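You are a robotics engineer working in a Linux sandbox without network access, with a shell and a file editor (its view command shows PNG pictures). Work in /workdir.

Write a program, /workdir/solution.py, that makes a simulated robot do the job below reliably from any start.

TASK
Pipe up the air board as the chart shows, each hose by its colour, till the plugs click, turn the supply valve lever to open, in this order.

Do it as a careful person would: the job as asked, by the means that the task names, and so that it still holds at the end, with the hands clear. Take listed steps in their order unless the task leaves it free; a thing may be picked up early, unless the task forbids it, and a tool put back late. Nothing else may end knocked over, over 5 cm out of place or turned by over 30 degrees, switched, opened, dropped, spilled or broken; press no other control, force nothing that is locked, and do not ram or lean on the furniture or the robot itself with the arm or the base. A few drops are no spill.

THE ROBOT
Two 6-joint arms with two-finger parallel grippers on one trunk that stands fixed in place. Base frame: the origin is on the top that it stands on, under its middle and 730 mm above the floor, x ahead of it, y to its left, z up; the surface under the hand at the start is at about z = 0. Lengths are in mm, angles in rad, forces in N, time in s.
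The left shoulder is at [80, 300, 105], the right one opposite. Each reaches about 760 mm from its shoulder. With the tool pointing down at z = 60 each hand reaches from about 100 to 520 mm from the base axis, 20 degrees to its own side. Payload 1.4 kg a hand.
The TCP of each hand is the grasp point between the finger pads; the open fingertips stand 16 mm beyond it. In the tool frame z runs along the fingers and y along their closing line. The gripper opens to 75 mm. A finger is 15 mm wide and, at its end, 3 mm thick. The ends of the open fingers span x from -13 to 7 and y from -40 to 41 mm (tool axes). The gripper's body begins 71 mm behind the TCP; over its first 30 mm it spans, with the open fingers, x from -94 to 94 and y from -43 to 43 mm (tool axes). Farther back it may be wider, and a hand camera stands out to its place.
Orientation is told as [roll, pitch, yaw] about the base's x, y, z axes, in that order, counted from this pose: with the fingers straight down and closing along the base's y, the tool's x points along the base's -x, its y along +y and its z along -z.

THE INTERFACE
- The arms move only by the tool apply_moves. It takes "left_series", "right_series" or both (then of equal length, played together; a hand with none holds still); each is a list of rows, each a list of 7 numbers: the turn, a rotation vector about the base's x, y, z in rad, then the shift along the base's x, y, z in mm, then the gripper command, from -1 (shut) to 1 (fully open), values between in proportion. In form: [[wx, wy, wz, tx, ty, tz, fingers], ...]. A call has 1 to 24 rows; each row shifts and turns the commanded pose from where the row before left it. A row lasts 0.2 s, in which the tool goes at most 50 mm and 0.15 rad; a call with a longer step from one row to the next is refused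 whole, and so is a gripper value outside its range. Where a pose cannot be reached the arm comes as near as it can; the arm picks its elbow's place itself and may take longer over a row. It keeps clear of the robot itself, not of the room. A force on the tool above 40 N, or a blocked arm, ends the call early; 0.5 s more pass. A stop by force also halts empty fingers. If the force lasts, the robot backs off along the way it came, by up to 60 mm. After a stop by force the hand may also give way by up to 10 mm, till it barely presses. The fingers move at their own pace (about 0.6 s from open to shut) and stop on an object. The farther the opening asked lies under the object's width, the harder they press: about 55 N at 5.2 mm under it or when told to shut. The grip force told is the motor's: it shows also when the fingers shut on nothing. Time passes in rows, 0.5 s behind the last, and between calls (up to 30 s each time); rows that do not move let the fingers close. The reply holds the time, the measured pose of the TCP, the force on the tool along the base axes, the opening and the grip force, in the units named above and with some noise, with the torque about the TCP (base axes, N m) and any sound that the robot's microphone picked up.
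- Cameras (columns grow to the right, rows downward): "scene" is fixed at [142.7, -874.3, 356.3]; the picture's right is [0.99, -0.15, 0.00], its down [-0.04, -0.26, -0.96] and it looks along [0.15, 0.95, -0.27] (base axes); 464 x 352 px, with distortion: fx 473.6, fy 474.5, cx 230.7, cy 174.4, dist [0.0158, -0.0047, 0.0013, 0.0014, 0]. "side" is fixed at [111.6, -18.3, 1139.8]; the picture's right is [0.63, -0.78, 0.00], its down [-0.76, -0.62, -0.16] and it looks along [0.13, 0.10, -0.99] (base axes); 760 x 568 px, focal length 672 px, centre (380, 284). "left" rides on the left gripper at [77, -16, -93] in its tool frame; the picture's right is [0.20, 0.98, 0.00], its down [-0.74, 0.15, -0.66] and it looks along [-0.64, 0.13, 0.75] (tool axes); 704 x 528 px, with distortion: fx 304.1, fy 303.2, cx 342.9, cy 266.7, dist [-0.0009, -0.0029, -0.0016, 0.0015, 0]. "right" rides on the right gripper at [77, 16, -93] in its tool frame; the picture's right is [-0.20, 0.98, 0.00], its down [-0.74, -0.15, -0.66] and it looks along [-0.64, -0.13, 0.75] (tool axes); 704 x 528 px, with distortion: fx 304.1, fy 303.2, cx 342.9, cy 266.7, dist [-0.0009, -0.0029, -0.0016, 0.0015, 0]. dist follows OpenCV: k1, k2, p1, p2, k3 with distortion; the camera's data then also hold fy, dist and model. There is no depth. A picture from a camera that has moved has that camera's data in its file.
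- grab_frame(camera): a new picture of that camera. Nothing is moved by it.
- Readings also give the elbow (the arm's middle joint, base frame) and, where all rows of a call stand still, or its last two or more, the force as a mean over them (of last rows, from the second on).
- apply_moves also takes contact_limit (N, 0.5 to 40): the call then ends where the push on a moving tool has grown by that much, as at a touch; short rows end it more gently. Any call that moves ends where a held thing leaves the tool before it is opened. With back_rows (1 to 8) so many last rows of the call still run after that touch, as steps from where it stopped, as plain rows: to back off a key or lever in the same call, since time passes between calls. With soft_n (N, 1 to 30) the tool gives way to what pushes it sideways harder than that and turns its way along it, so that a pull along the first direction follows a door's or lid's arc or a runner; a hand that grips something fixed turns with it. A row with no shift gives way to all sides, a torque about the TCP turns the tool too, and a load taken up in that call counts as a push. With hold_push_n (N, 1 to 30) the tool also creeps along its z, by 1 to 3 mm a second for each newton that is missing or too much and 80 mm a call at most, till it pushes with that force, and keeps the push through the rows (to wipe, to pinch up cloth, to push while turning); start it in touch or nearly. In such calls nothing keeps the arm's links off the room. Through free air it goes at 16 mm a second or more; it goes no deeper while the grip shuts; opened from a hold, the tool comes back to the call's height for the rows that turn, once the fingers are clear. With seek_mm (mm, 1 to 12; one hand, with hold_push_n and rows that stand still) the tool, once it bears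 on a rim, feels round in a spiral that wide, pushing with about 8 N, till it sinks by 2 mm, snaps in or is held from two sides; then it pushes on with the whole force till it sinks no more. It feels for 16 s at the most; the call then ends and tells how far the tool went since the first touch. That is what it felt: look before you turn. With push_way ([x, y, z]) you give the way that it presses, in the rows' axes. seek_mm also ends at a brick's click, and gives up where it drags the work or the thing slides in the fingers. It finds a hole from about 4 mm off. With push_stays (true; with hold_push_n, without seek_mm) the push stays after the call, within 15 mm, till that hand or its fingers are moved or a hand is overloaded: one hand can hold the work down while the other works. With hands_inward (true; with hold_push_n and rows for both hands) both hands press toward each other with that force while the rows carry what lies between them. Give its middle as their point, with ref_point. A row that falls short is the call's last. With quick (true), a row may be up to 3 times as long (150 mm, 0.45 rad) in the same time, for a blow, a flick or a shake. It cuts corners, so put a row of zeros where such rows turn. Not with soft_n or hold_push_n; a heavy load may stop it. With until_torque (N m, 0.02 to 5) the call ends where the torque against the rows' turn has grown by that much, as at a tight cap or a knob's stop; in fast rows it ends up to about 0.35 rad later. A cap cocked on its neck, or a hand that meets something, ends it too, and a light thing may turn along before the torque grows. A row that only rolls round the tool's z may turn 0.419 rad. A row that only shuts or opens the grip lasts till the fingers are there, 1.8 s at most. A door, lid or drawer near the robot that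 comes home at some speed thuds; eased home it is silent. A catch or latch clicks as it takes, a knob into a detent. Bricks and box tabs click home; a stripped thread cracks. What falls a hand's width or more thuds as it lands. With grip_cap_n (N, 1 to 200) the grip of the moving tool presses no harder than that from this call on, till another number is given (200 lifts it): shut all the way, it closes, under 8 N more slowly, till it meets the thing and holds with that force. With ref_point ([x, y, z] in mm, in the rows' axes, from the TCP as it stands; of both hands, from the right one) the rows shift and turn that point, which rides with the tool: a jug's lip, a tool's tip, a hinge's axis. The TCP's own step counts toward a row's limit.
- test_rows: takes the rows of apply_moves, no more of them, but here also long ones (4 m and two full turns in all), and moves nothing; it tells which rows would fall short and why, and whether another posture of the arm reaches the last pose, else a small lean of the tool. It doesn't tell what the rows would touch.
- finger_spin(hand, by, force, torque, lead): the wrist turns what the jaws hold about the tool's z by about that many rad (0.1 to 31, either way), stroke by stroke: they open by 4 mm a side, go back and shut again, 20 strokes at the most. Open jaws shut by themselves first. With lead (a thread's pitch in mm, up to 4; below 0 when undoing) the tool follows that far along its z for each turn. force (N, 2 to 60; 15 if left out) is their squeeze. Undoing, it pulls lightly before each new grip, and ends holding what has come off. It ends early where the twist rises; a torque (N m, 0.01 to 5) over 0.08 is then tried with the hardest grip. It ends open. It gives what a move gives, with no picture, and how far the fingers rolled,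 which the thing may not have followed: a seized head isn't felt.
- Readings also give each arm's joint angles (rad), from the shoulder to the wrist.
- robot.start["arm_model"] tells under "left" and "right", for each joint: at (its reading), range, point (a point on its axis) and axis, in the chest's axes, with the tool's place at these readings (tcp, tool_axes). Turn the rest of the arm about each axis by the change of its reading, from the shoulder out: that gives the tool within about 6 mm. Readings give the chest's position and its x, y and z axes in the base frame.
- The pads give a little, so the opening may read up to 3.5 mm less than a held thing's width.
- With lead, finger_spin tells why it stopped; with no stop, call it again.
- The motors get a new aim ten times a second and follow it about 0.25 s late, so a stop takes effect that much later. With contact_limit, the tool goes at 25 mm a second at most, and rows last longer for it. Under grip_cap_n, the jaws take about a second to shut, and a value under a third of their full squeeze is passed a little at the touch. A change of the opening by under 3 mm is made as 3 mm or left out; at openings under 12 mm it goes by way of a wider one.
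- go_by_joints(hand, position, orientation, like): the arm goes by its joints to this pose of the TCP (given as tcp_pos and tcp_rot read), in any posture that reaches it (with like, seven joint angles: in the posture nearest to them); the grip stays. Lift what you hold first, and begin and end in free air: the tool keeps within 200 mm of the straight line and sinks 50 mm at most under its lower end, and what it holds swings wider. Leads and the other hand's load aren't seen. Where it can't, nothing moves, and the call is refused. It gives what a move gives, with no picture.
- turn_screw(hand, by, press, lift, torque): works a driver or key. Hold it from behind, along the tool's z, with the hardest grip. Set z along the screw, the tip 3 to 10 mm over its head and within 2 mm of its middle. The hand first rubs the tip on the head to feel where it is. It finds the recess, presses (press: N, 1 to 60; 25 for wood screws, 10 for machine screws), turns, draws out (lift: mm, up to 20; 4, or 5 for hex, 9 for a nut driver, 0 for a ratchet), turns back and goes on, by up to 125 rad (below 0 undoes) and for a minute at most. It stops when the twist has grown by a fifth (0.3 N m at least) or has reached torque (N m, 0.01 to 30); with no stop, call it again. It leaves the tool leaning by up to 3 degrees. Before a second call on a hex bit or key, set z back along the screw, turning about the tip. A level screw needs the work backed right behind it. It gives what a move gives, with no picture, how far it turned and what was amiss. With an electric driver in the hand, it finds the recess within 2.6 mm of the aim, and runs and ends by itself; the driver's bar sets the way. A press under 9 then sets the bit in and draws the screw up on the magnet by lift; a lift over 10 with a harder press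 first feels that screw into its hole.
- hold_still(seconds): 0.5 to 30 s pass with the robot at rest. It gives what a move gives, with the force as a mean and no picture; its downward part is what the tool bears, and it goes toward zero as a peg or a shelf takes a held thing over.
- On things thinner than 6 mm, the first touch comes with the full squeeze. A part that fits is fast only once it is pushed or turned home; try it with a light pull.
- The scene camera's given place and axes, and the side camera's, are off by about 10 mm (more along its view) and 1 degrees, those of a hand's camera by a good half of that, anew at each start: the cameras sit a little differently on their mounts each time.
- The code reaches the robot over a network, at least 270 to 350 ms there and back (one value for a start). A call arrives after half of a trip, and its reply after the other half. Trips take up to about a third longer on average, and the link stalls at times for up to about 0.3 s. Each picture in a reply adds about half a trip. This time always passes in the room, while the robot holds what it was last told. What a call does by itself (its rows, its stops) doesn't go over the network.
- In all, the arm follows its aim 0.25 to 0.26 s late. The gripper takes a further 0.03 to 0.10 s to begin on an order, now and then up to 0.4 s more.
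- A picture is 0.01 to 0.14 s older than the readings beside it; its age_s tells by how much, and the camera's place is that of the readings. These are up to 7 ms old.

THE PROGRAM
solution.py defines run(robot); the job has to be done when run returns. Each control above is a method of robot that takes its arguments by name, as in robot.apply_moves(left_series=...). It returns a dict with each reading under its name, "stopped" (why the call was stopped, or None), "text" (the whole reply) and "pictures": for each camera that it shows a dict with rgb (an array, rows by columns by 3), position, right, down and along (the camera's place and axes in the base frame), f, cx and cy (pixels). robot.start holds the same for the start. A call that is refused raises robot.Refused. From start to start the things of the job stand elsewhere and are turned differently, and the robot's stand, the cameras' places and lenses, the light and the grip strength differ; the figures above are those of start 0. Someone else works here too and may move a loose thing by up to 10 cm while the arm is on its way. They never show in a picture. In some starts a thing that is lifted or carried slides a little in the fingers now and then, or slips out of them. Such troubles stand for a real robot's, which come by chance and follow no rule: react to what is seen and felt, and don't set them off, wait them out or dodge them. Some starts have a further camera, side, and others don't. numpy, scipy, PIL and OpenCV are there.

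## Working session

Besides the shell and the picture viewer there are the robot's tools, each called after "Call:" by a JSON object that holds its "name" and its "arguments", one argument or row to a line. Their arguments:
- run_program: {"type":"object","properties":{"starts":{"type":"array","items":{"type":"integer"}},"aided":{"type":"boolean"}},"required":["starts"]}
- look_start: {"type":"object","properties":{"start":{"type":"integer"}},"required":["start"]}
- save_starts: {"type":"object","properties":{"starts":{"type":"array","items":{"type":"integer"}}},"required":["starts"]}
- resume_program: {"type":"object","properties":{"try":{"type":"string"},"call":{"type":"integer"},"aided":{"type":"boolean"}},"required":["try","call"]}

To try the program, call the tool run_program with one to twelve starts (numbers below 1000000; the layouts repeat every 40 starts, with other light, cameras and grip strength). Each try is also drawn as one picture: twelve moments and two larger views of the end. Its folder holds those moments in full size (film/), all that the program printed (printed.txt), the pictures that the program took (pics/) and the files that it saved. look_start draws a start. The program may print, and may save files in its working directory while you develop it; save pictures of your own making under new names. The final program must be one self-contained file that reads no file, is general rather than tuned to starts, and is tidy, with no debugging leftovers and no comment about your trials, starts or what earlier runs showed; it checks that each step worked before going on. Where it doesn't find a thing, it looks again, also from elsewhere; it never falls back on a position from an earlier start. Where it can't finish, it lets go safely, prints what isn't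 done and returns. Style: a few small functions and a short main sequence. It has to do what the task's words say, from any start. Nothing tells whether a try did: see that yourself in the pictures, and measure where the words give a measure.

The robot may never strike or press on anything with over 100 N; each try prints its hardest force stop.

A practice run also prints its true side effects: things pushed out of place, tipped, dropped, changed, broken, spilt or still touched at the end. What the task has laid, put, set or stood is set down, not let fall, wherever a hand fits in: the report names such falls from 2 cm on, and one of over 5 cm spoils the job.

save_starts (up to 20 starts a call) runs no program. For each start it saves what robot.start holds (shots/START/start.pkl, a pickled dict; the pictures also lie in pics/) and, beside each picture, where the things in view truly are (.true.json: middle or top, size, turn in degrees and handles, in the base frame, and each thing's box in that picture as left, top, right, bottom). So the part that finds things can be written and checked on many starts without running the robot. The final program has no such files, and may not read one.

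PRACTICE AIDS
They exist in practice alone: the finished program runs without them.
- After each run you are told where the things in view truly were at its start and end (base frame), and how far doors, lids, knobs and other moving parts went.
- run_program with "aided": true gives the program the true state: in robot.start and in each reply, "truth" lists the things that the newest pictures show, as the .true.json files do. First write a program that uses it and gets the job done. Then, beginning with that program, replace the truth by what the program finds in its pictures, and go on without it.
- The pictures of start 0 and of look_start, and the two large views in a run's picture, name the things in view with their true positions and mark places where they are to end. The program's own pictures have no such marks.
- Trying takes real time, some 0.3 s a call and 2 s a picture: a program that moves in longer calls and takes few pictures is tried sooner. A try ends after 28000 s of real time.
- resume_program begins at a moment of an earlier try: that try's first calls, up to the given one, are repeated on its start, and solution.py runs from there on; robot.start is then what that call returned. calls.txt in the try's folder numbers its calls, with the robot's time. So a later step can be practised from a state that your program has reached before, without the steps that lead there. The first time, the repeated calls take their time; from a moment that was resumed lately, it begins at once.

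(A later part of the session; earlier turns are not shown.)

```bash
cd /workdir && wc -l src.py && cat build.py && sed -n 1,330p src.py
```

```text
1312 src.py
import sys,re
s=open('/workdir/src.py').read()
if sys.argv[1:]==['clean']:
    s=''.join(l for l in s.splitlines(True) if not l.rstrip().endswith('#dbg'))
else:
    s=s.replace('import dev  #dbg',"import sys; sys.path.insert(0,'/workdir'); import dev")
    if sys.argv[1:]: s+='\n'+open(sys.argv[1]).read()
open('/workdir/solution.py','w').write(s); compile(s,'solution.py','exec'); print(len(s.splitlines()),'lines')
"""Pipes up the air board by its chart, then opens the supply valve.

Positions are in the board's frame (mm): x = 0 at the port faces, y = 0 at the supply block's middle, z = 0 on the
table. The arms' readings are only roughly true, so every hand picture is matched to the board's outline to place the hand.
"""
from collections import Counter, namedtuple
from copy import copy
from functools import lru_cache
from itertools import islice, permutations, product

import cv2
import numpy as np
from scipy.spatial.transform import Rotation
import dev  #dbg

X, Y, Z = np.eye(3)
CHART = dict(green=("B", "DOWN"), blue=("S", "P"), red=("A", "UP"), white=("N", "OUT"), yellow=("IN", "T"))
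PORTS = {name: np.array([0.0, y, 45.0]) for name, y in
         dict(N=250, OUT=170, IN=120, S=25, T=-25, P=-120, A=-170, B=-220, UP=-305, DOWN=-425).items()}
# White labels on the blocks: middle y, half width, front x, back x, height.
LABELS = ([(PORTS[name][1], 12.05, 15.35, 39.45, 64.3) for name in "NSTPAB"]
          + [(PORTS[name][1], 22.05, 15.35, 39.45, 64.3) for name in ("OUT", "IN")]
          + [(PORTS[name][1], 22.1, 10.75, 39.2, 64.5) for name in ("UP", "DOWN")]
          + [(y, half, 45.75, 61.1, 64.3) for y, half in ((250, 28.1), (145, 49.1), (0, 31.6), (-170, 52.5))])
BLOCKS = ((250, 31.8), (145, 52.7), (0, 59.6), (-170, 77.9), (-305, 24.7), (-425, 24.7))
LEVER_PIVOT, LEVER_HANDLE = np.array([88.0, 0.0, 0.0]), np.array(list(product((-7, 7), (-80, -27), (76.5, 88.5))))
# A plug, measured along its axis from the middle of its sleeve.
SLEEVE_R, SLEEVE_HALF, STEM_R, STEM_END, NUT_END, GRIP_AT, HOME_DEPTH = 6.5, 11.5, 3.0, 27.5, -19.5, -6.0, 15.0
HOSE_LENGTH = 330.0
# Where to grip: by the sleeve, the nut or the hose, each with how unwelcome it is.
GRIPS = {GRIP_AT: 0.0, -15.5: 1.0, -50.0: 2.0, -80.0: 2.5, -110.0: 4.0, -140.0: 6.0}
# Drawing a loose hose up by one plug till it hangs clear: the height, the hand's pitch and the least x at each stage.
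HOIST = ((200, -0.75, -170), (300, -1.1, -130), (380, -1.4, -110), (430, -1.5, -100))
HUES = dict(red=(-25, 12, 0.42), brass=(30, 46, 0.5), yellow=(43, 75, 0.45), green=(90, 170, 0.3), blue=(200, 245, 0.42))
# For each colour: how the sleeve differs from what is round it, and from the brass nut.
TINTS = dict(red=((2, -1, -1), (2, -1, 0)), green=((-1, 2, -1), (-1, 2, 1)), blue=((-2, -1, 3), (-1, 0, 2)),
             yellow=((1, 1, -2), (1, 1, 0)), white=((1, 1, 1), (1, 1, 2)))
# Cross-sections of a finger, from its tip up: z, back x, front x, inner y, outer y.
FINGER = ((0, -2, 2, 0, 2.8), (-20, -23, 2.2, 0.6, 6), (-44, -45, 3.3, 2.6, 15), (-75, -70, 2.5, 3.5, 28))
TIP, NARROW = np.array([0.0, 0.0, 16.0]), 28.0
LOOKOUTS = (((230, 130), (230, 350)), ((310, 130), (310, 370)), ((270, 20), (270, 240), (270, 470)))
JOINT_STIFFNESS = np.array([80e3, 80e3, 80e3, 10e3, 10e3, 10e3])
BACKLASH = np.array([0.004, 0.011, 0.006, 0.0065, 0.008, 0.009])
DRIFT = np.diag([0.02, 0.02, 0.02, 0.03, 0.03, 0.03, 3.0, 3.0, 2.0]) ** 2
BRIGHT, BLUISH, ANY = np.ones(3) / 3 ** 0.5, np.array([-1, 0, 1]) / 2 ** 0.5, np.zeros(3)

LYING, FREE = (5, 5, 1.5, 0.1, 0.07, 0.2), (12, 12, 12, 0.3, 0.3, 0.3)

Plug = namedtuple("Plug", "colour centre way score")
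Step = namedtuple("Step", "plug arm hold spot port")
Edges = namedtuple("Edges", "point along inward signal weight ridge")


class GiveUp(Exception):
    pass


def unit(v):
    return v / (np.linalg.norm(v, axis=-1, keepdims=True) + 1e-9)


def turn(vector):
    return Rotation.from_rotvec(vector).as_matrix()


def turn_of(matrix):
    return Rotation.from_matrix(matrix).as_rotvec()


def tool_axes(roll=0.0, pitch=0.0, yaw=0.0):
    return Rotation.from_euler("xyz", [roll, pitch, yaw]).as_matrix() @ np.diag([-1.0, 1.0, -1.0])


def heading(way):
    return np.arctan2(way[1], way[0])


def level(yaw):
    return np.stack([np.cos(yaw), np.sin(yaw), np.zeros_like(yaw)], -1)


def frame(way, side=None):
    """Axes along a plug: ahead, to its left and up."""
    side = unit(np.cross(Z, way)) if side is None else side
    return np.array([way, side, np.cross(way, side)]).T


def sample(image, uv):
    uv = np.clip(uv, -50, 5000).astype(np.float32)
    return cv2.remap(image, uv[..., 0], uv[..., 1], cv2.INTER_LINEAR)


# ---- Pictures ----

class View:
    """An undistorted picture with its camera's pose; `clear` marks the pixels that the hand doesn't hide."""

    def __init__(self, picture):
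        self.focal = np.array([picture["f"], picture.get("fy", picture["f"])])
        self.centre = np.array([picture["cx"], picture["cy"]])
        lens = np.array([[self.focal[0], 0, self.centre[0]], [0, self.focal[1], self.centre[1]], [0, 0, 1]])
        self.rgb = cv2.undistort(picture["rgb"], lens, np.array(picture.get("dist", np.zeros(5)), float))
        self.image = cv2.GaussianBlur(self.rgb.astype(np.float32), (0, 0), 0.7)
        self.clear = np.zeros(self.rgb.shape[:2], np.uint8)
        self.clear[6:-6, 6:-6] = 1
        self.axes = Rotation.from_matrix(np.array([picture[k] for k in ("right", "down", "along")]).T).as_matrix()
        self.place = np.array(picture["position"], float)
        self.masks, self.placed = {}, False

    def project(self, points):
        local = (points - self.place) @ self.axes
        return local[..., :2] / np.maximum(local[..., 2:], 1.0) * self.focal + self.centre

    def ray(self, uv):
        flat = (np.asarray(uv) - self.centre) / self.focal
        return unit(np.concatenate([flat, np.ones_like(flat[..., :1])], -1) @ self.axes.T)

    def read(self, mask, points):
        u, v = np.moveaxis(self.project(points).round().astype(int), -1, 0)
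        u, v = np.clip(u, 0, mask.shape[1] - 1), np.clip(v, 0, mask.shape[0] - 1)
        return mask[v, u] * self.clear[v, u] * ((points - self.place) @ self.axes[:, 2] > 25)

    def sees(self, points):
        return self.read(self.clear, points) > 0

    def outline(self, corners):
        hull = cv2.convexHull(self.project(corners).round().astype(np.int32))
        return cv2.fillConvexPoly(np.zeros_like(self.clear), hull, 1)

    def sort_colours(self, white):
        hue, saturation, value = cv2.split(cv2.cvtColor((self.image / white).astype(np.float32), cv2.COLOR_RGB2HSV))
        hue = (hue + 60) % 360 - 60
        masks = {name: (hue > low) & (hue < high) & (saturation > least) & (value > 0.15) for name, (low, high, least) in HUES.items()}
        masks["white"] = (saturation < 0.13) & (value > 0.6)
        masks["any"] = np.any(list(masks.values()), axis=0)
        masks["pale"] = (saturation < 0.16) & (value > 0.33)
        self.masks = {name: mask.astype(np.uint8) for name, mask in masks.items()}

    def normals(self, edges):
        """For each edge point: its inward normal in the picture, and the pixels it moves along that per mm."""
        local = (edges.point - self.place) @ self.axes
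        depth = np.maximum(local[:, 2], 1.0)[:, None, None]
        slope = np.concatenate([np.tile(np.eye(2), (len(local), 1, 1)), -local[:, :2, None] / depth], 2)
        slope = (slope / depth * self.focal[:, None]) @ self.axes.T
        normal = unit(np.einsum("nij,nj->ni", slope, edges.along)[:, ::-1] * [-1, 1])
        pull = np.einsum("ni,nij->nj", normal, slope)
        sign = np.sign((pull * edges.inward).sum(1))[:, None]
        return normal * sign, pull * sign

    def find_edges(self, edges, reach):
        """How far from each edge point the picture's nearest strong edge lies, within `reach` pixels."""
        normal, pull = self.normals(edges)
        steps = np.arange(-reach - 2, reach + 2.1, 0.5)
        profile = sample(self.image, self.project(edges.point)[:, None] + steps[None, :, None] * normal[:, None])
        rise = profile[:, 4:-2] - profile[:, 2:-4]
        strength = np.where(edges.signal.any(1)[:, None], np.einsum("nkc,nc->nk", rise, edges.signal), np.linalg.norm(rise, axis=2))
        bump = (2 * profile[:, 3:-3] - profile[:, :-6] - profile[:, 6:]).mean(2)
        strength = np.where(edges.ridge[:, None] > 0, bump, strength)
        before, at, after = strength[:, :-2], strength[:, 1:-1], strength[:, 2:]
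        steps = steps[4:-4]
        score = np.where((at >= before) & (at > after) & (at > 2.0), np.minimum(at, 25) * np.exp(-(steps / reach) ** 2), 0)
        pick = np.arange(len(score)), score.argmax(1)
        shift = steps[pick[1]] + 0.25 * (before[pick] - after[pick]) / np.minimum(before[pick] - 2 * at[pick] + after[pick], -1e-6)
        seen = self.sees(edges.point)
        return shift, pull, edges.weight * (seen & (score.max(1) > 0)), edges.weight * seen


def as_edges(items):
    return Edges(*(np.array(column, float) for column in zip(*items)))


def robust_step(slope, shift, weight, reach, stiffness, offset):
    step = np.zeros(slope.shape[1])
    for _ in range(6):
        w = weight / (1 + ((shift - slope @ step) / (reach / 4)) ** 2) ** 2 / (reach / 2) ** 2
        step = np.linalg.solve(slope.T @ (slope * w[:, None]) + stiffness, slope.T @ (w * shift) - stiffness @ offset)
    return step


def find_fingertips(views, axes, place):
    """Rays to the two open fingertips in the tool frame, for a camera roughly at `axes`, `place` from their middle."""
    image = np.max([v.image.max(2) / np.median(v.image.max(2)) for v in views], axis=0)
    focal, centre, rays = views[0].focal, views[0].centre, []
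    for side in (1, -1):
        local = (np.array([[2, side * 39, 0], [2, side * 43, -26]]) - place) @ axes
        tip, root = local[:, :2] / local[:, 2:] * focal + centre
        out = unit(tip - root)
        across = out[::-1] * [-1, 1]
        a, b = np.mgrid[-45:40:0.25, -45:45:0.25]
        patch = sample(image, tip + a[..., None] * out + b[..., None] * across)
        dark = patch < (np.percentile(patch[:20], 8) + np.median(patch[-60:])) / 2
        _, label = cv2.connectedComponents(cv2.morphologyEx(dark.astype(np.uint8), cv2.MORPH_OPEN, np.ones((9, 9))))
        finger = label == np.bincount(label[0], label[0] > 0).argmax()
        cap = finger & (a > a[finger].max() - 4)
        uv = tip + a[cap].mean() * out + b[cap].mean() * across
        rays.append(unit(axes @ np.r_[(uv - centre) / focal, 1]))
    return rays


# ---- The board in a picture ----

def colour_of(port):
    return next(colour for colour, ports in CHART.items() if port in ports)


def board_edges(plugged, eye):
    """Points on the edges of the board and of the plugs seated in it, each with the change of colour to expect across it."""
    items = []

    def line(a, b, inward, signal, count, weight=1.0, ridge=False):
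        a, b = np.array(a, float), np.array(b, float)
        items.extend((a + (b - a) * (i + 1) / (count + 1), unit(b - a), inward, signal, weight, ridge) for i in range(count))

    for name, (radius, signal), angle in product(PORTS, ((7.05, BLUISH), (3.13, -BRIGHT)), np.arange(12) * np.pi / 6):
        out = np.cos(angle) * Y + np.sin(angle) * Z
        if name not in plugged:
            items.append((PORTS[name] + radius * out, np.cross(X, out), -out, signal, 0.7, False))
    for name, side in product(filter(plugged.get, plugged), (1, -1)):
        out, tint = side * unit(np.cross(X, eye - PORTS[name])), unit(np.array(TINTS[colour_of(name)][0]))
        line(PORTS[name] + SLEEVE_R * out - 23 * X, PORTS[name] + SLEEVE_R * out - X, -out, tint, 8, 0.55)
    for y, half, front, back, z in LABELS:
        for x, side in ((front, 1), (back, -1)):
            line((x, y - half, z), (x, y + half, z), side * X, BRIGHT, int(half / 2.5))
            line((front, y - side * half, z), (back, y - side * half, z), side * Y, BRIGHT, 4)
    for (y, half), side in product(BLOCKS, (1, -1)):
        line((13.4, y - side * half, 8), (13.4, y - side * half, 60), side * Y, ANY, 6, 0.3)
    line((11.5, -480, 6.8), (11.5, 295, 6.8), X, BRIGHT, 80, 0.3, True)
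    return as_edges(items)


def rough_align(view, edges, reach, rolls, dollies):
    """Turns the view's camera to where the edges best meet the picture's; returns how well they do."""
    image = cv2.GaussianBlur(view.image, (0, 0), 1.5)
    rise_u, rise_v = (cv2.Sobel(image, -1, *order) / 8 * view.clear[..., None] for order in ((1, 0), (0, 1)))
    shifts = np.mgrid[-reach:reach + 1:2, -reach:reach + 1:2].reshape(2, -1).T
    axes, place, best = view.axes, view.place, (0.0, view.axes, view.place)
    for roll, dolly in product(rolls, dollies):
        view.axes, view.place = axes @ turn(roll * Z), place + dolly * axes[:, 2]
        use = view.sees(edges.point) & (edges.weight > 0.5)
        if use.sum() < 10:
            continue
        uv, normal = view.project(edges.point[use]), view.normals(edges)[0][use]
        spots = uv[:, None] + shifts[None]
        rise = sample(rise_u, spots) * normal[:, 0, None, None] + sample(rise_v, spots) * normal[:, 1, None, None]
        score = np.clip(np.einsum("nkc,nc->nk", rise, edges.signal[use]), -6, 6).sum(0)
        if score.max() > best[0]:
            swing = np.cross(view.ray(uv.mean(0) + shifts[score.argmax()]), view.ray(uv.mean(0)))
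            best = score.max(), turn(swing) @ view.axes, view.place
    _, view.axes, view.place = best
    return best[0]


def fit_camera(view, edges, search):
    """A copy of the view with its camera fitted to the edges, sought within so many pixels; `met` is the weight of those it meets."""
    view, axes, place, wide = copy(view), view.axes, view.place, search > 20
    if wide:
        rough_align(view, edges, search, np.radians(np.arange(-6, 7, 2)), (-12, 0, 12))
    elif search:
        rough_align(view, edges, search, np.radians((-1.5, 0, 1.5)), (-5, 0, 5))
    stiffness = np.diag(np.repeat((0.06, 12) if wide else (0.025, 4), 3) ** -2.0)
    for reach in (8, 8, 6, 4, 3, 2, 2) if wide else (6, 4, 3, 2, 2):
        shift, pull, found, seen = view.find_edges(edges, reach)
        slope = np.c_[np.cross(pull, edges.point - view.place), -pull]
        step = robust_step(slope, shift, found, reach, stiffness, np.r_[turn_of(view.axes @ axes.T), view.place - place])
        view.axes, view.place = turn(step[:3]) @ view.axes, view.place + step[3:]
    met = found[np.abs(shift - slope @ step) < 0.8].sum()
    view.met, view.share = met * (met > (45 if wide else 25)), met / max(seen.sum(), 1)
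    return view


def place_camera(view, plugged, searches, share=0.6):
    """Moves the view's camera to its true pose; returns the weight of the edges met, or 0 and leaves it be."""
    edges = board_edges(plugged, view.place)
    grazing = np.clip((unit(view.place - edges.point)[:, 2] - 0.1) / 0.12, 0, 1)
    edges = edges._replace(weight=edges.weight * np.where(edges.point[:, 2] > 63, grazing, 1))
    best = fit_camera(view, edges, searches[0])
    for search, afresh in product(searches[1:], (True, False)):
        if best.share < 0.85 or not best.met:
            fit = fit_camera(view if afresh else best, edges, search)
            best = fit if fit.met * fit.share > 1.1 * best.met * best.share else best
    view.score = best.met, best.met / max(best.share, 0.01)  #dbg
    if not best.met or best.share < share:
        return 0
    view.axes, view.place = best.axes, best.place
    return best.met


def label_white(view):
    edges = board_edges({}, view.place)
    use = view.sees(edges.point) & (edges.weight == 1)
    return np.percentile(sample(view.image, view.project(edges.point + 1.8 * edges.inward)[use][None])[0], 70, axis=0)


def lever_angle(view):
    """How far the red handle has swung toward the robot (rad), or None if it isn't seen."""
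    angles = np.radians(np.arange(-6.0, 97))
    shapes = [view.outline(LEVER_PIVOT + LEVER_HANDLE @ turn(angle * Z)) * view.clear for angle in angles]
    red = np.array([cv2.countNonZero(shape * view.masks["red"]) for shape in shapes])
    area = np.array([cv2.countNonZero(shape) for shape in shapes])
    best = np.argmax(2 * red - area)
    return angles[best] if red[best] > max(0.7 * area[best], 80) else None


# ---- Plugs in a picture ----

def plug_edges(plug, eye):
    """Points on the plug's outline as seen from `eye`, each with the change of colour to expect across it."""
    centre, way, (tint, paint), items = plug.centre, plug.way, unit(np.array(TINTS[plug.colour], float)), []
    up = eye - centre - way * ((eye - centre) @ way)
    distance, up = max(np.linalg.norm(up), 2 * SLEEVE_R), unit(up)
    side = np.cross(way, up)

    def slant(s):
        return (centre + s * way - eye) @ way / distance

    def flank(radius, places, signal, weight):
        for sign in (1, -1):
            out = sign * side * np.sqrt(1 - (radius / distance) ** 2) + up * radius / distance
            items.extend((centre + s * way + radius * out, way, -out, signal, weight, False) for s in places)

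    def rim(radius, s, angles, inward, signal, weight):
        for angle in angles:
            out = np.cos(angle) * up + np.sin(angle) * side
            items.append((centre + s * way + radius * out, np.cross(way, out), inward, signal, weight, False))

    hidden = (SLEEVE_R - STEM_R) * max(slant(SLEEVE_HALF), 0)
    flank(SLEEVE_R, np.linspace(-9.5, 9.5, 8), ANY, 1.0)
    flank(STEM_R, np.linspace(min(SLEEVE_HALF + hidden + 1.5, 23), 25, 4), ANY, 0.5)
    flank(3.0, np.linspace(-30, -24, 3), ANY, 0.3)
    for sign in (1, -1):
```

```bash
cd /workdir && sed -n 330,760p src.py
```

```text
    for sign in (1, -1):
        away = sign * slant(sign * SLEEVE_HALF) > -0.1
        rim(SLEEVE_R - 0.2, sign * SLEEVE_HALF, np.linspace(-0.8, 0.8, 9) if away else (1.7, 1.9, -1.7, -1.9), -sign * way, tint, 1.0)
    if slant(-SLEEVE_HALF) > 0.1:
        rim(5.0, -SLEEVE_HALF, np.linspace(-0.7, 0.7, 7), way, paint, 1.0)
    return as_edges([item for item in items if item[0][0] < 0 or item[0][2] < 20])


def fit_plug(views, plug, axes, spread):
    """Fits the plug's outline; `spread` is how far it may shift (mm) and turn (rad) along `axes`. Scores the edges met."""
    axes = np.kron(np.eye(2), axes)
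    stiffness, offset = axes @ np.diag(np.array(spread) ** -2.0) @ axes.T, np.zeros(6)
    for reach in (5, 4, 3, 2, 2):
        outlines = [plug_edges(plug, view.place) for view in views]
        shift, pull, found, seen = map(np.concatenate, zip(*(view.find_edges(edges, reach) for view, edges in zip(views, outlines))))
        slope = np.c_[pull, np.cross(np.concatenate([edges.point for edges in outlines]) - plug.centre, pull)]
        step = robust_step(slope, shift, found, reach, stiffness, offset)
        plug, offset = plug._replace(centre=plug.centre + step[:3], way=turn(step[3:]) @ plug.way), offset + step
    return plug._replace(score=found[np.abs(shift - slope @ step) < 1.0].sum() / max(seen.sum(), 10))


def colour_score(view, colour, centres, ways):
    """How much each pose looks like a plug: a filled sleeve, bare around it, then nut and hose. 1.6 at best."""
    along = ((view.place - centres) * ways).sum(-1, keepdims=True)
    up = view.place - centres - along * ways
    ahead = centres + (SLEEVE_HALF + 3 + SLEEVE_R * np.abs(along) / np.linalg.norm(up, axis=-1, keepdims=True)) * ways
    up = unit(up)
    side = np.cross(ways, up)

    def share(name, bases, lengths, widths):
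        return np.mean([view.read(view.masks[name], bases + s * ways + t * side) for s, t in product(lengths, widths)], axis=0)

    return (share(colour, centres, (-9, -4.5, 0, 4.5, 9), (-4.5, 0, 4.5)) + 0.3 * share(colour, centres, (-25, -30, -35), (0,))
            + 0.3 * share("brass", centres + 3.5 * up, (-17.5, -15), (-1.5, 1.5)) - 0.5 * share(colour, centres, (-8, 0, 8), (-10, 10))
            - 0.4 * share(colour, ahead, (0,), (-4.5, 0, 4.5)) - 0.2 * share(colour, centres, (-26,), (-7, 7)))


def find_plugs(view, colour):
    """The loose plugs of this colour in front of the board, best first. They may lie on the table or hang in the air."""
    mask = cv2.morphologyEx(view.masks[colour], cv2.MORPH_CLOSE, np.ones((5, 5))) * view.clear
    thickness = cv2.distanceTransform(mask, cv2.DIST_L2, 3)
    v, u = np.nonzero((thickness > 1.5) & (thickness >= cv2.dilate(thickness, np.ones((3, 3))) - 0.6))
    rays, poses, plugs = view.ray(np.c_[u, v].astype(float)), [], []
    for height, tilt in ((SLEEVE_R, 0), (25, 0), (45, 0), (20, -0.6), (45, -0.6)):
        distance = (height - view.place[2]) / np.minimum(rays[:, 2], -1e-3)
        spots, radius = view.place + rays * distance[:, None], thickness[v, u] * distance / view.focal[0]
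        spots = spots[(spots[:, 0] < 5 - height / 2) & (np.abs(spots[:, 1] + 100) < 480) & (distance < 480) & (radius > 3.8) & (radius < 11)]
        spots = spots[np.unique((spots / 2).round(), axis=0, return_index=True)[1]]
        ways = level(np.arange(36) * np.pi / 18) * np.cos(tilt) + Z * np.sin(tilt)
        end_on = np.abs(unit(spots - view.place) @ ways.T) > (0.85 if tilt else 1.0)
        scores = colour_score(view, colour, spots[:, None], ways[None]) - 0.1 * (height > SLEEVE_R) - end_on
        poses += [(row.max(), spot, ways[row.argmax()]) for row, spot in zip(scores, spots) if row.max() > 1.0]
    poses.sort(key=lambda pose: -pose[0])
    while poses:
        (score, spot, way), ray = poses[0], unit(poses[0][1] - view.place)
        lying = fit_plug([view], Plug(colour, spot + ray * (SLEEVE_R - spot[2]) / ray[2], unit(way * [1, 1, 0]), 0), np.eye(3), LYING)
        plug = lying if lying.score > 0.85 else fit_plug([view], Plug(colour, spot, way, 0), np.eye(3), FREE)
        plug = plug if plug.score > lying.score + 0.12 and plug.centre[2] > 10 else lying
        whole = view.sees(plug.centre + np.outer((-28, 0, 20), plug.way)).all()
        seated = plug.centre[0] > -25 and plug.centre[2] > 30
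        if plug.centre[0] < 8 and not seated and (plug is lying or abs(plug.way @ ray) < 0.8):
            plugs.append(plug._replace(score=score * plug.score * (1.0 if whole else 0.7)))
        body = view.outline(plug.centre + np.array(list(product((-18, 18), (-6, 6), (-6, 6)))) @ frame(plug.way).T)
        poses = [pose for pose in poses[1:] if not view.read(body, pose[1][None])[0]]
    return sorted((plug for plug in plugs if plug.score > 0.5), key=lambda plug: -plug.score)


def plug_in_port(view, port):
    """The plug of the right colour that sticks in this port, or None."""
    colour = colour_of(port)
    guesses = (Plug(colour, PORTS[port] + (depth - STEM_END) * X, X, 0) for depth in (15, 11, 7, 3))
    plug = max((fit_plug([view], guess, np.eye(3), (3, 0.7, 0.5, 0.1, 0.03, 0.06)) for guess in guesses), key=lambda plug: plug.score)
    sleeve = plug.centre + np.array(list(product((-8, -4, 0, 4), (-3, 0, 3), (3,))))
    return plug if plug.score > 0.6 and view.read(view.masks[colour.replace("white", "pale")], sleeve).mean() > 0.5 else None


def stem_end(plug):
    return plug.centre + STEM_END * plug.way


# ---- The arms ----

def finger_rings(half):
    """For both fingers, each this far from the middle, the corners of their cross-sections."""
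    return [[[(x, side * (half + y), z) for x, y in ((back, inner), (front, inner), (front, outer), (back / 2, outer))]
             for z, back, front, inner, outer in FINGER] for side in (1, -1)]


class Chain:
    """An arm's joints, from the robot's model of it."""

    def __init__(self, model, chest):
        self.used = [i for i, (low, high) in enumerate(model["range"]) if high > low]
        self.at, self.range, points, hinges = (np.array(model[key])[self.used] for key in ("at", "range", "point", "axis"))
        self.points, self.hinges, self.tcp = points + chest, unit(hinges), np.array(model["tcp"]) + chest
        self.axes = Rotation.from_matrix(np.array(model["tool_axes"]).T).as_matrix()

    def pose(self, angles):
        """The TCP, the tool's axes, and how they turn and shift with each joint."""
        swing, shift, points, hinges = np.eye(3), np.zeros(3), [], []
        for point, hinge, own in zip(self.points, self.hinges, turn(self.hinges * (angles - self.at)[:, None])):
            points.append(swing @ point + shift)
            hinges.append(swing @ hinge)
            swing, shift = swing @ own, shift + swing @ (point - own @ point)
        tcp = swing @ self.tcp + shift
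        return tcp, swing @ self.axes, np.c_[hinges, np.cross(hinges, tcp - points)].T

    def solve(self, tcp, axes, angles):
        """The joint angles, found from `angles`, that come nearest to this pose, and whether they reach it."""
        scale = np.repeat([200.0, 1.0], 3)
        for _ in range(20):
            at, own, slope = self.pose(angles)
            error, slope = np.r_[turn_of(axes @ own.T), tcp - at] * scale, slope * scale[:, None]
            if np.abs(error).max() < 0.05:
                return angles, True
            step = np.linalg.solve(slope.T @ slope + 30 * np.eye(6), slope.T @ error)
            angles = angles + step * min(1, 0.5 / np.abs(step).max())
        return angles, False

    def after(self, angles, steps):
        tcp, axes, _ = self.pose(angles)
        for step in steps:
            tcp, axes = tcp + step[3:], turn(step[:3]) @ axes
        return self.solve(tcp, axes, angles)[0]


class Arm:
    """One arm with its camera. `tip` (between the fingertips) and `axes` are its best known pose in the board's frame."""

    def __init__(self, robot, name, plugged):
        self.robot, self.name, self.plugged, self.side = robot, name, plugged, 1 if name == "left" else -1
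        self.chain = Chain(robot.start["arm_model"][name], np.array(robot.start["chest position"]))
        self.reply, self.opening, self.white, self.clicked, self.placed = robot.start, 75.0, np.full(3, 220.0), False, False
        self.held = None  # the held plug, in the tool's axes from the tip
        self.offsets = np.zeros(9)  # what the six joints' readings are off by, then the board's place
        self.lead = np.zeros(6)  # how far each joint's aim runs ahead of it, held back by friction
        self.update()
        view = View(robot.start["pictures"][name])
        self.camera_axes, self.camera_place = self.axes.T @ view.axes, self.axes.T @ (view.place - self.tip)

    def read(self, what):
        return np.array(self.reply[f"{self.name}_{what}"])

    def update(self):
        self.angles = self.read("joint angles")[self.chain.used]
        self.slope = np.c_[self.chain.pose(self.angles)[2], np.r_[np.zeros((3, 3)), -np.eye(3)]]
        self.error = self.slope @ self.offsets
        self.axes = turn(self.error[:3]) @ tool_axes(*self.read("tcp_rot"))
        self.tip = self.read("tcp_pos") + self.error[3:] + self.axes @ TIP

    def hold(self, plug):
        self.held = plug._replace(centre=(plug.centre - self.tip) @ self.axes * [1, 0, 1], way=unit(plug.way @ self.axes * [1, 0, 1]))

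    def in_hand(self):
        return self.held._replace(centre=self.tip + self.axes @ self.held.centre, way=self.axes @ self.held.way)

    def rows(self, steps):
        return {self.name + "_series": [[*map(float, step), 2 * self.opening / 75 - 1] for step in steps]}

    def send(self, steps, quick=False):
        counts = [int(max(np.linalg.norm(step[:3]) / 0.148, np.linalg.norm(step[3:]) / 49) / (3 if quick else 1)) + 1 for step in steps]
        steps = [step / count for step, count in zip(steps, counts) for _ in range(count)]
        for first in range(0, len(steps), 24):
            aimed = self.chain.after(self.angles, steps[first:first + 24])
            self.reply = self.robot.apply_moves(**self.rows(steps[first:first + 24]), quick=quick)
            self.clicked |= any(sound in str(self.reply.get("heard")) for sound in ("snap", "click"))
            before = self.angles
            self.update()
            lead = np.where(np.abs(self.angles - before) > 0.06, self.angles - before, self.lead + aimed - self.angles)
            self.lead = np.clip(lead, -BACKLASH, BACKLASH)
            dev.sent(self, steps)  #dbg
            if self.reply["stopped"]:
                self.lead = np.zeros(6)
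                break

    def steps(self, poses):
        poses = [(self.tip, self.axes), *poses]
        return [np.r_[turn_of(b @ a.T), q - p - (b - a) @ TIP] for (p, a), (q, b) in zip(poses, poses[1:])]

    def move(self, tip, axes=None, pace=40.0):
        """Goes straight to the pose, taking up each joint's backlash on the way. Gives in, and returns False, if held back."""
        step = self.steps([(tip, self.axes if axes is None else axes)])[0]
        goal = self.chain.after(self.angles, [step])
        lead = np.where(np.abs(goal - self.angles) > 0.0015, np.sign(goal - self.angles) * BACKLASH, self.lead)
        extra = self.chain.pose(goal)[2] @ lead - self.slope[:, :6] @ self.lead
        count = int(max(np.linalg.norm(step[3:]) / pace, np.linalg.norm(step[:3]) / 0.12)) + 1
        self.send([step / count + extra] + [step / count] * (count - 1) + [np.zeros(6)])
        dev.say('       aim miss', self.tip - tip)  #dbg
        miss = self.tip - tip
        if np.linalg.norm(miss) > 35 and self.read("contact_force") @ unit(miss) > 10 and not self.reply["stopped"]:
            self.send([np.r_[np.zeros(3), miss]])
        return np.linalg.norm(miss) < 35

    def travel(self, tip, axes):
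        """Goes up clear of the hoses, then across."""
        if self.tip[2] < 70:
            self.move(np.r_[self.tip[:2], 95.0], pace=25)
        self.move(tip, axes)

    def bearing(self, point):
        return heading(point + self.offsets[6:] - self.chain.points[0])

    def suits(self, tip, axes):
        """Whether the joints reach the pose with some room to spare; fine work low down needs a well bent elbow."""
        angles, found = self.chain.solve(tip - axes @ TIP + self.offsets[6:], axes, self.chain.at)
        free = np.all((angles > self.chain.range[:, 0] + 0.1) & (angles < self.chain.range[:, 1] - 0.1))
        return found and free and angles[2] > (0.95 if tip[2] < 50 else 0.55)

    def reaches(self, poses):
        try:
            return all(self.suits(*pose) for pose in poses) and "every row is in reach" in self.robot.test_rows(**self.rows(self.steps(poses)))
        except self.robot.Refused:
            return False

    def set_opening(self, opening):
        self.opening = opening
        self.send([np.zeros(6)] * 2)

    def press(self, way, force, travel=0.0):
        """Pushes along `way` with this force and eases off so much farther on. The soft joints are aimed ahead by what they give."""
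        rise = np.linspace(0, min(force, 12), 5)
        give = self.slope[3:, :6].T @ way / JOINT_STIFFNESS
        poses = [self.chain.pose(self.angles + give * push) for push in (*rise, *[force] * (3 if force > 12 else 1), *rise[::-1], 0)]
        steps = [np.r_[turn_of(b[1] @ a[1].T), b[0] - a[0]] for a, b in zip(poses, poses[1:])]
        steps[-len(rise) - 1][3:] += travel * way
        self.send(steps, quick=force > 12)

    def shoot(self):
        answer = self.robot.grab_frame(camera=self.name)
        view = View(answer["pictures"][self.name])
        dev.log(self, view, answer)  #dbg
        return self.mount(view)

    def mount(self, view):
        """Gives the view the pose that the camera is thought to have, and masks the hand in it."""
        view.axes, view.place = self.axes @ self.camera_axes, self.tip + self.axes @ self.camera_place
        half = self.read("width") / 2 + (0.8 if self.read("finger_force") > 10 else 0)
        palm = [(x, y, z) for x, z in ((-40, -72), (4, -72), (14, -92)) for y in (-58, 58)]
        for part in [palm] + [a + b for rings in finger_rings(half) for a, b in zip(rings, rings[1:])]:
            view.clear[view.outline(self.tip + np.array(part) @ self.axes.T) > 0] = 0
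        return view

    def look(self, rough=False):
        """Takes a picture and, where it shows the board, corrects the arm's pose by it. After a long way the pose is only rough."""
        view = self.shoot()
        self.placed = view.placed = bool(place_camera(view, self.plugged, (0, 14, 46) if rough else (0, 14)))
        if view.placed:
            axes = view.axes @ self.camera_axes.T
            miss = self.steps([(view.place - axes @ self.camera_place, axes)])[0]
            self.offsets += DRIFT @ self.slope.T @ np.linalg.solve(self.slope @ DRIFT @ self.slope.T, miss)
            self.update()
            view.miss = miss  #dbg
        view.sort_colours(self.white)
        dev.looked(self, view)  #dbg
        return view

    def go_to_lookout(self, x=230.0, y=350.0):
        """Goes to a place on the arm's own side, given in the base frame; by default where it is out of the other arm's way."""
        self.travel(np.array([x, self.side * y, 135.0]) - self.offsets[6:], tool_axes(pitch=-0.12))

    def calibrate(self, views):
        a, b = find_fingertips(views, self.camera_axes, self.camera_place)
        far = np.linalg.lstsq(np.c_[a, -b], 78.0 * Y, rcond=None)[0]
        self.camera_place = np.array([2.0, 0, -0.5]) - (a * far[0] + b * far[1]) / 2


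def search_board(view, guesses):
    """Tries these places for the board; returns the one that fits the view best, or None."""
    axes, place, edges = view.axes, view.place, board_edges({}, view.place)

    def aim(origin):
        view.axes, view.place = axes, place - origin
        return view

    guesses.sort(key=lambda origin: -rough_align(aim(origin), Edges(*(part[::3] for part in edges)), 46, (-0.07, 0, 0.07), (0,)))
    met, origin = max(((place_camera(aim(guess), {}, (46, 14), 0.76), place - view.place) for guess in guesses[:4]), key=lambda fit: fit[0])
    aim(origin)
    return origin if met > 100 else None


def find_board(arm, known=None):
    """Finds the fingertips and the board in the arm's camera, and the colour that white has in it."""
    views = [View(arm.robot.start["pictures"][arm.name])]
    arm.go_to_lookout(260, 330)
    views.append(arm.shoot())
    for lookout, distances in (((310, 130), (430,)), ((330, 60), (430, 400, 460)), ((300, 220), (430, 400, 460, 370, 490))):
        arm.go_to_lookout(*lookout)
        views.append(arm.shoot())
        arm.calibrate(views)
        view = views[-1]
        view.clear[6:-6, 6:-6] = 1
        for x in distances:
            places = range(-70, 340, 40) if known is None else known[1] + np.array([0, -20, 20])
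            origin = search_board(arm.mount(view), [np.array([x, y, 0.0]) for y in places])
            if origin is not None:
                arm.offsets[6:8], arm.white = origin[:2], label_white(view)
                arm.update()
                if arm.look(rough=True).placed:
                    dev.note('board', arm.name, arm.offsets[6:], np.degrees(arm.offsets[:6]), arm.camera_place, arm.white)  #dbg
                    arm.opening = NARROW
                    arm.go_to_lookout()
                    return origin
                arm.offsets[:] = 0
                arm.update()
    raise GiveUp("the air board wasn't found")


# ---- Handling a plug ----

def hold_for(plug, pitch, at=GRIP_AT, backward=False):
    """How the plug is to lie in the hand: gripped this far along it, with the fingers pitched so."""
    axes = tool_axes(pitch=pitch, yaw=np.pi * backward)
    return plug._replace(centre=np.array([-at, 0, SLEEVE_R - 0.3]) @ axes, way=X @ axes)


def hand_pose(plug, hold, above=0.0):
    """The hand's pose that has the plug in this hold, or this far above that."""
    axes = frame(plug.way) @ frame(hold.way, -np.sign(hold.way[0]) * Y).T
    return plug.centre - axes @ hold.centre + above * Z, axes


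def before_port(plug, mouth, gap):
    return plug._replace(centre=mouth - (STEM_END + gap) * X, way=X)


def seated(port):
    return before_port(Plug(colour_of(port), None, X, 1.0), PORTS[port], -HOME_DEPTH)


def holds(arm, least=2.5):
    return arm.held is not None and least < arm.read("width") < 14.5


def let_go(arm):
    arm.set_opening(NARROW - 6)
    arm.held = None
    arm.move(np.r_[arm.tip[:2] - 8 * unit(arm.axes[:2, 2]), max(arm.tip[2] + 45, 85)], pace=20)
    arm.opening = NARROW


def find_again(view, plug):
    near = [other for other in find_plugs(view, plug.colour) if np.linalg.norm(other.centre - plug.centre) < 45]
    dev.plugs(view, near, 'near')  #dbg
    return min(near, key=lambda other: np.linalg.norm(other.centre - plug.centre) - 20 * other.way @ plug.way - 20 * other.score, default=None)


def locate(arm, plug, hold):
    """Looks at the plug from beside and from above, and returns its pose and the views, or None if it is gone."""
    tip, axes = hand_pose(plug, hold, 65)
    aside = [tip + 50 * side * axes[:, 1] for side in np.array([1, -1]) * np.sign(axes[:, 1] @ (arm.tip - tip))]
    arm.travel(next((place for place in aside if arm.reaches([(place, axes), (tip, axes)])), tip), axes)
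    views = [arm.look(rough=True)]
    seen = find_again(views[0], plug)
    arm.move(*hand_pose(seen or plug, hold, 42 if seen else 60), pace=20)
    views.append(arm.look(rough=not arm.placed))
    if not seen or views[1].placed > views[0].placed:
        views = views[1:]
    plug = find_again(views[0], seen or plug) if len(views) == 1 else seen
    if plug is None:
        return None, views
    ray = unit(plug.centre - views[0].place)
    fits = [fit_plug(views, plug._replace(centre=plug.centre + step * ray), np.eye(3), FREE) for step in (0, -7, 7, -15, 15, -24)]
    return max(fits, key=lambda fit: fit.score), views


def refit(views, plug):
    """Fits the plug anew; if it is down on the table, that tells its height better than the pictures do."""
    if plug.centre[2] + 25 * abs(plug.way[2]) < 14:
        plug = fit_plug(views, plug._replace(centre=np.r_[plug.centre[:2], SLEEVE_R + 10 * abs(plug.way[2])]), np.eye(3), (5, 5, 0.3, 0.1, 0.1, 0.2))
    else:
        plug = fit_plug(views, plug, np.eye(3), (5, 5, 3, 0.1, 0.1, 0.2))
    dev.plugs(views[-1], [plug], 'over')  #dbg
    return plug


def finger_lanes(view, plug, hold):
    """How far left and right of the plug the fingers come down between whatever lies beside it."""
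    lanes, widths = [], np.arange(9.0, 26)
    for side in (1, -1):
        spots = np.array([[(s - hold.centre @ hold.way, side * t, 0) for s in range(-6, 10, 2)] for t in widths])
        taken = view.read(view.masks["any"], plug.centre + spots @ frame(plug.way).T).sum(1) > 1
        lanes.append(np.clip((widths[np.argmax(taken)] + 3) / 2, 7.5, 13.0) if taken.any() else 13.0)
    return lanes


def close_in(arm, plug, hold):
    """Brings the open fingers just over the plug, steering by the camera. Returns the plug's pose and the hand's offset from it."""
    plug, views = locate(arm, plug, hold)
    dev.plugs(views[-1], [plug] if plug else [], 'two')  #dbg
    if plug is None or plug.score < 0.4:
        return None, None
    plug = refit(views, plug)
    left, right = finger_lanes(views[-1], plug, hold)
    arm.opening, shift = left + right, (left - right) / 2 * frame(plug.way)[:, 1]
    dev.say('  lanes', left, right)  #dbg
    for above in (20, 17, 17):
        tip, axes = hand_pose(plug, hold, above)
        arm.move(tip + shift, axes, pace=15)
        if np.linalg.norm(arm.tip - tip - shift) > 14:
            return None, None
        view = arm.look()
        plug = refit([views[0], view] if view.placed == views[0].placed else [view], plug)
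        if np.linalg.norm((hand_pose(plug, hold)[0] + shift - arm.tip)[:2]) < 2.0:
            break
    return (plug, shift) if plug.score > 0.4 else (None, None)


def grasp(arm, plug):
    arm.set_opening(0.0)
    arm.hold(plug._replace(centre=plug.centre + min(arm.tip[2] - 1.5, 0) * Z))  # the fingertips get no lower than the table
    dev.say('  held', arm.held.centre, 100 * arm.held.way, 'width', float(arm.read("width")))  #dbg
    return holds(arm)


def pick(arm, plug, hold):
    """Takes the plug, or the hose behind it, in about this hold and lifts it a little."""
    if hold.centre @ hold.way > -NUT_END:
        arm.travel(*hand_pose(plug, hold, 65))
        arm.look(rough=True)
        arm.move(*hand_pose(plug, hold, 20), pace=15)
        shift = np.zeros(3)
    else:
        plug, shift = close_in(arm, plug, hold)
    if plug is not None:
        tip, axes = hand_pose(plug, hold)
        arm.move(tip + shift, axes, pace=6)
        dev.say('  down', arm.tip - tip - shift)  #dbg
        short = arm.tip[2] - tip[2]
        if 4.5 < short < 11 and shift.any():  # a finger stands on what lies close beside: sweep the plug away from that
            arm.move(arm.tip + (short + 2.5) * Z, pace=6)
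            for place in (arm.tip + 8 * unit(shift), tip + shift + 8 * unit(shift)):
```

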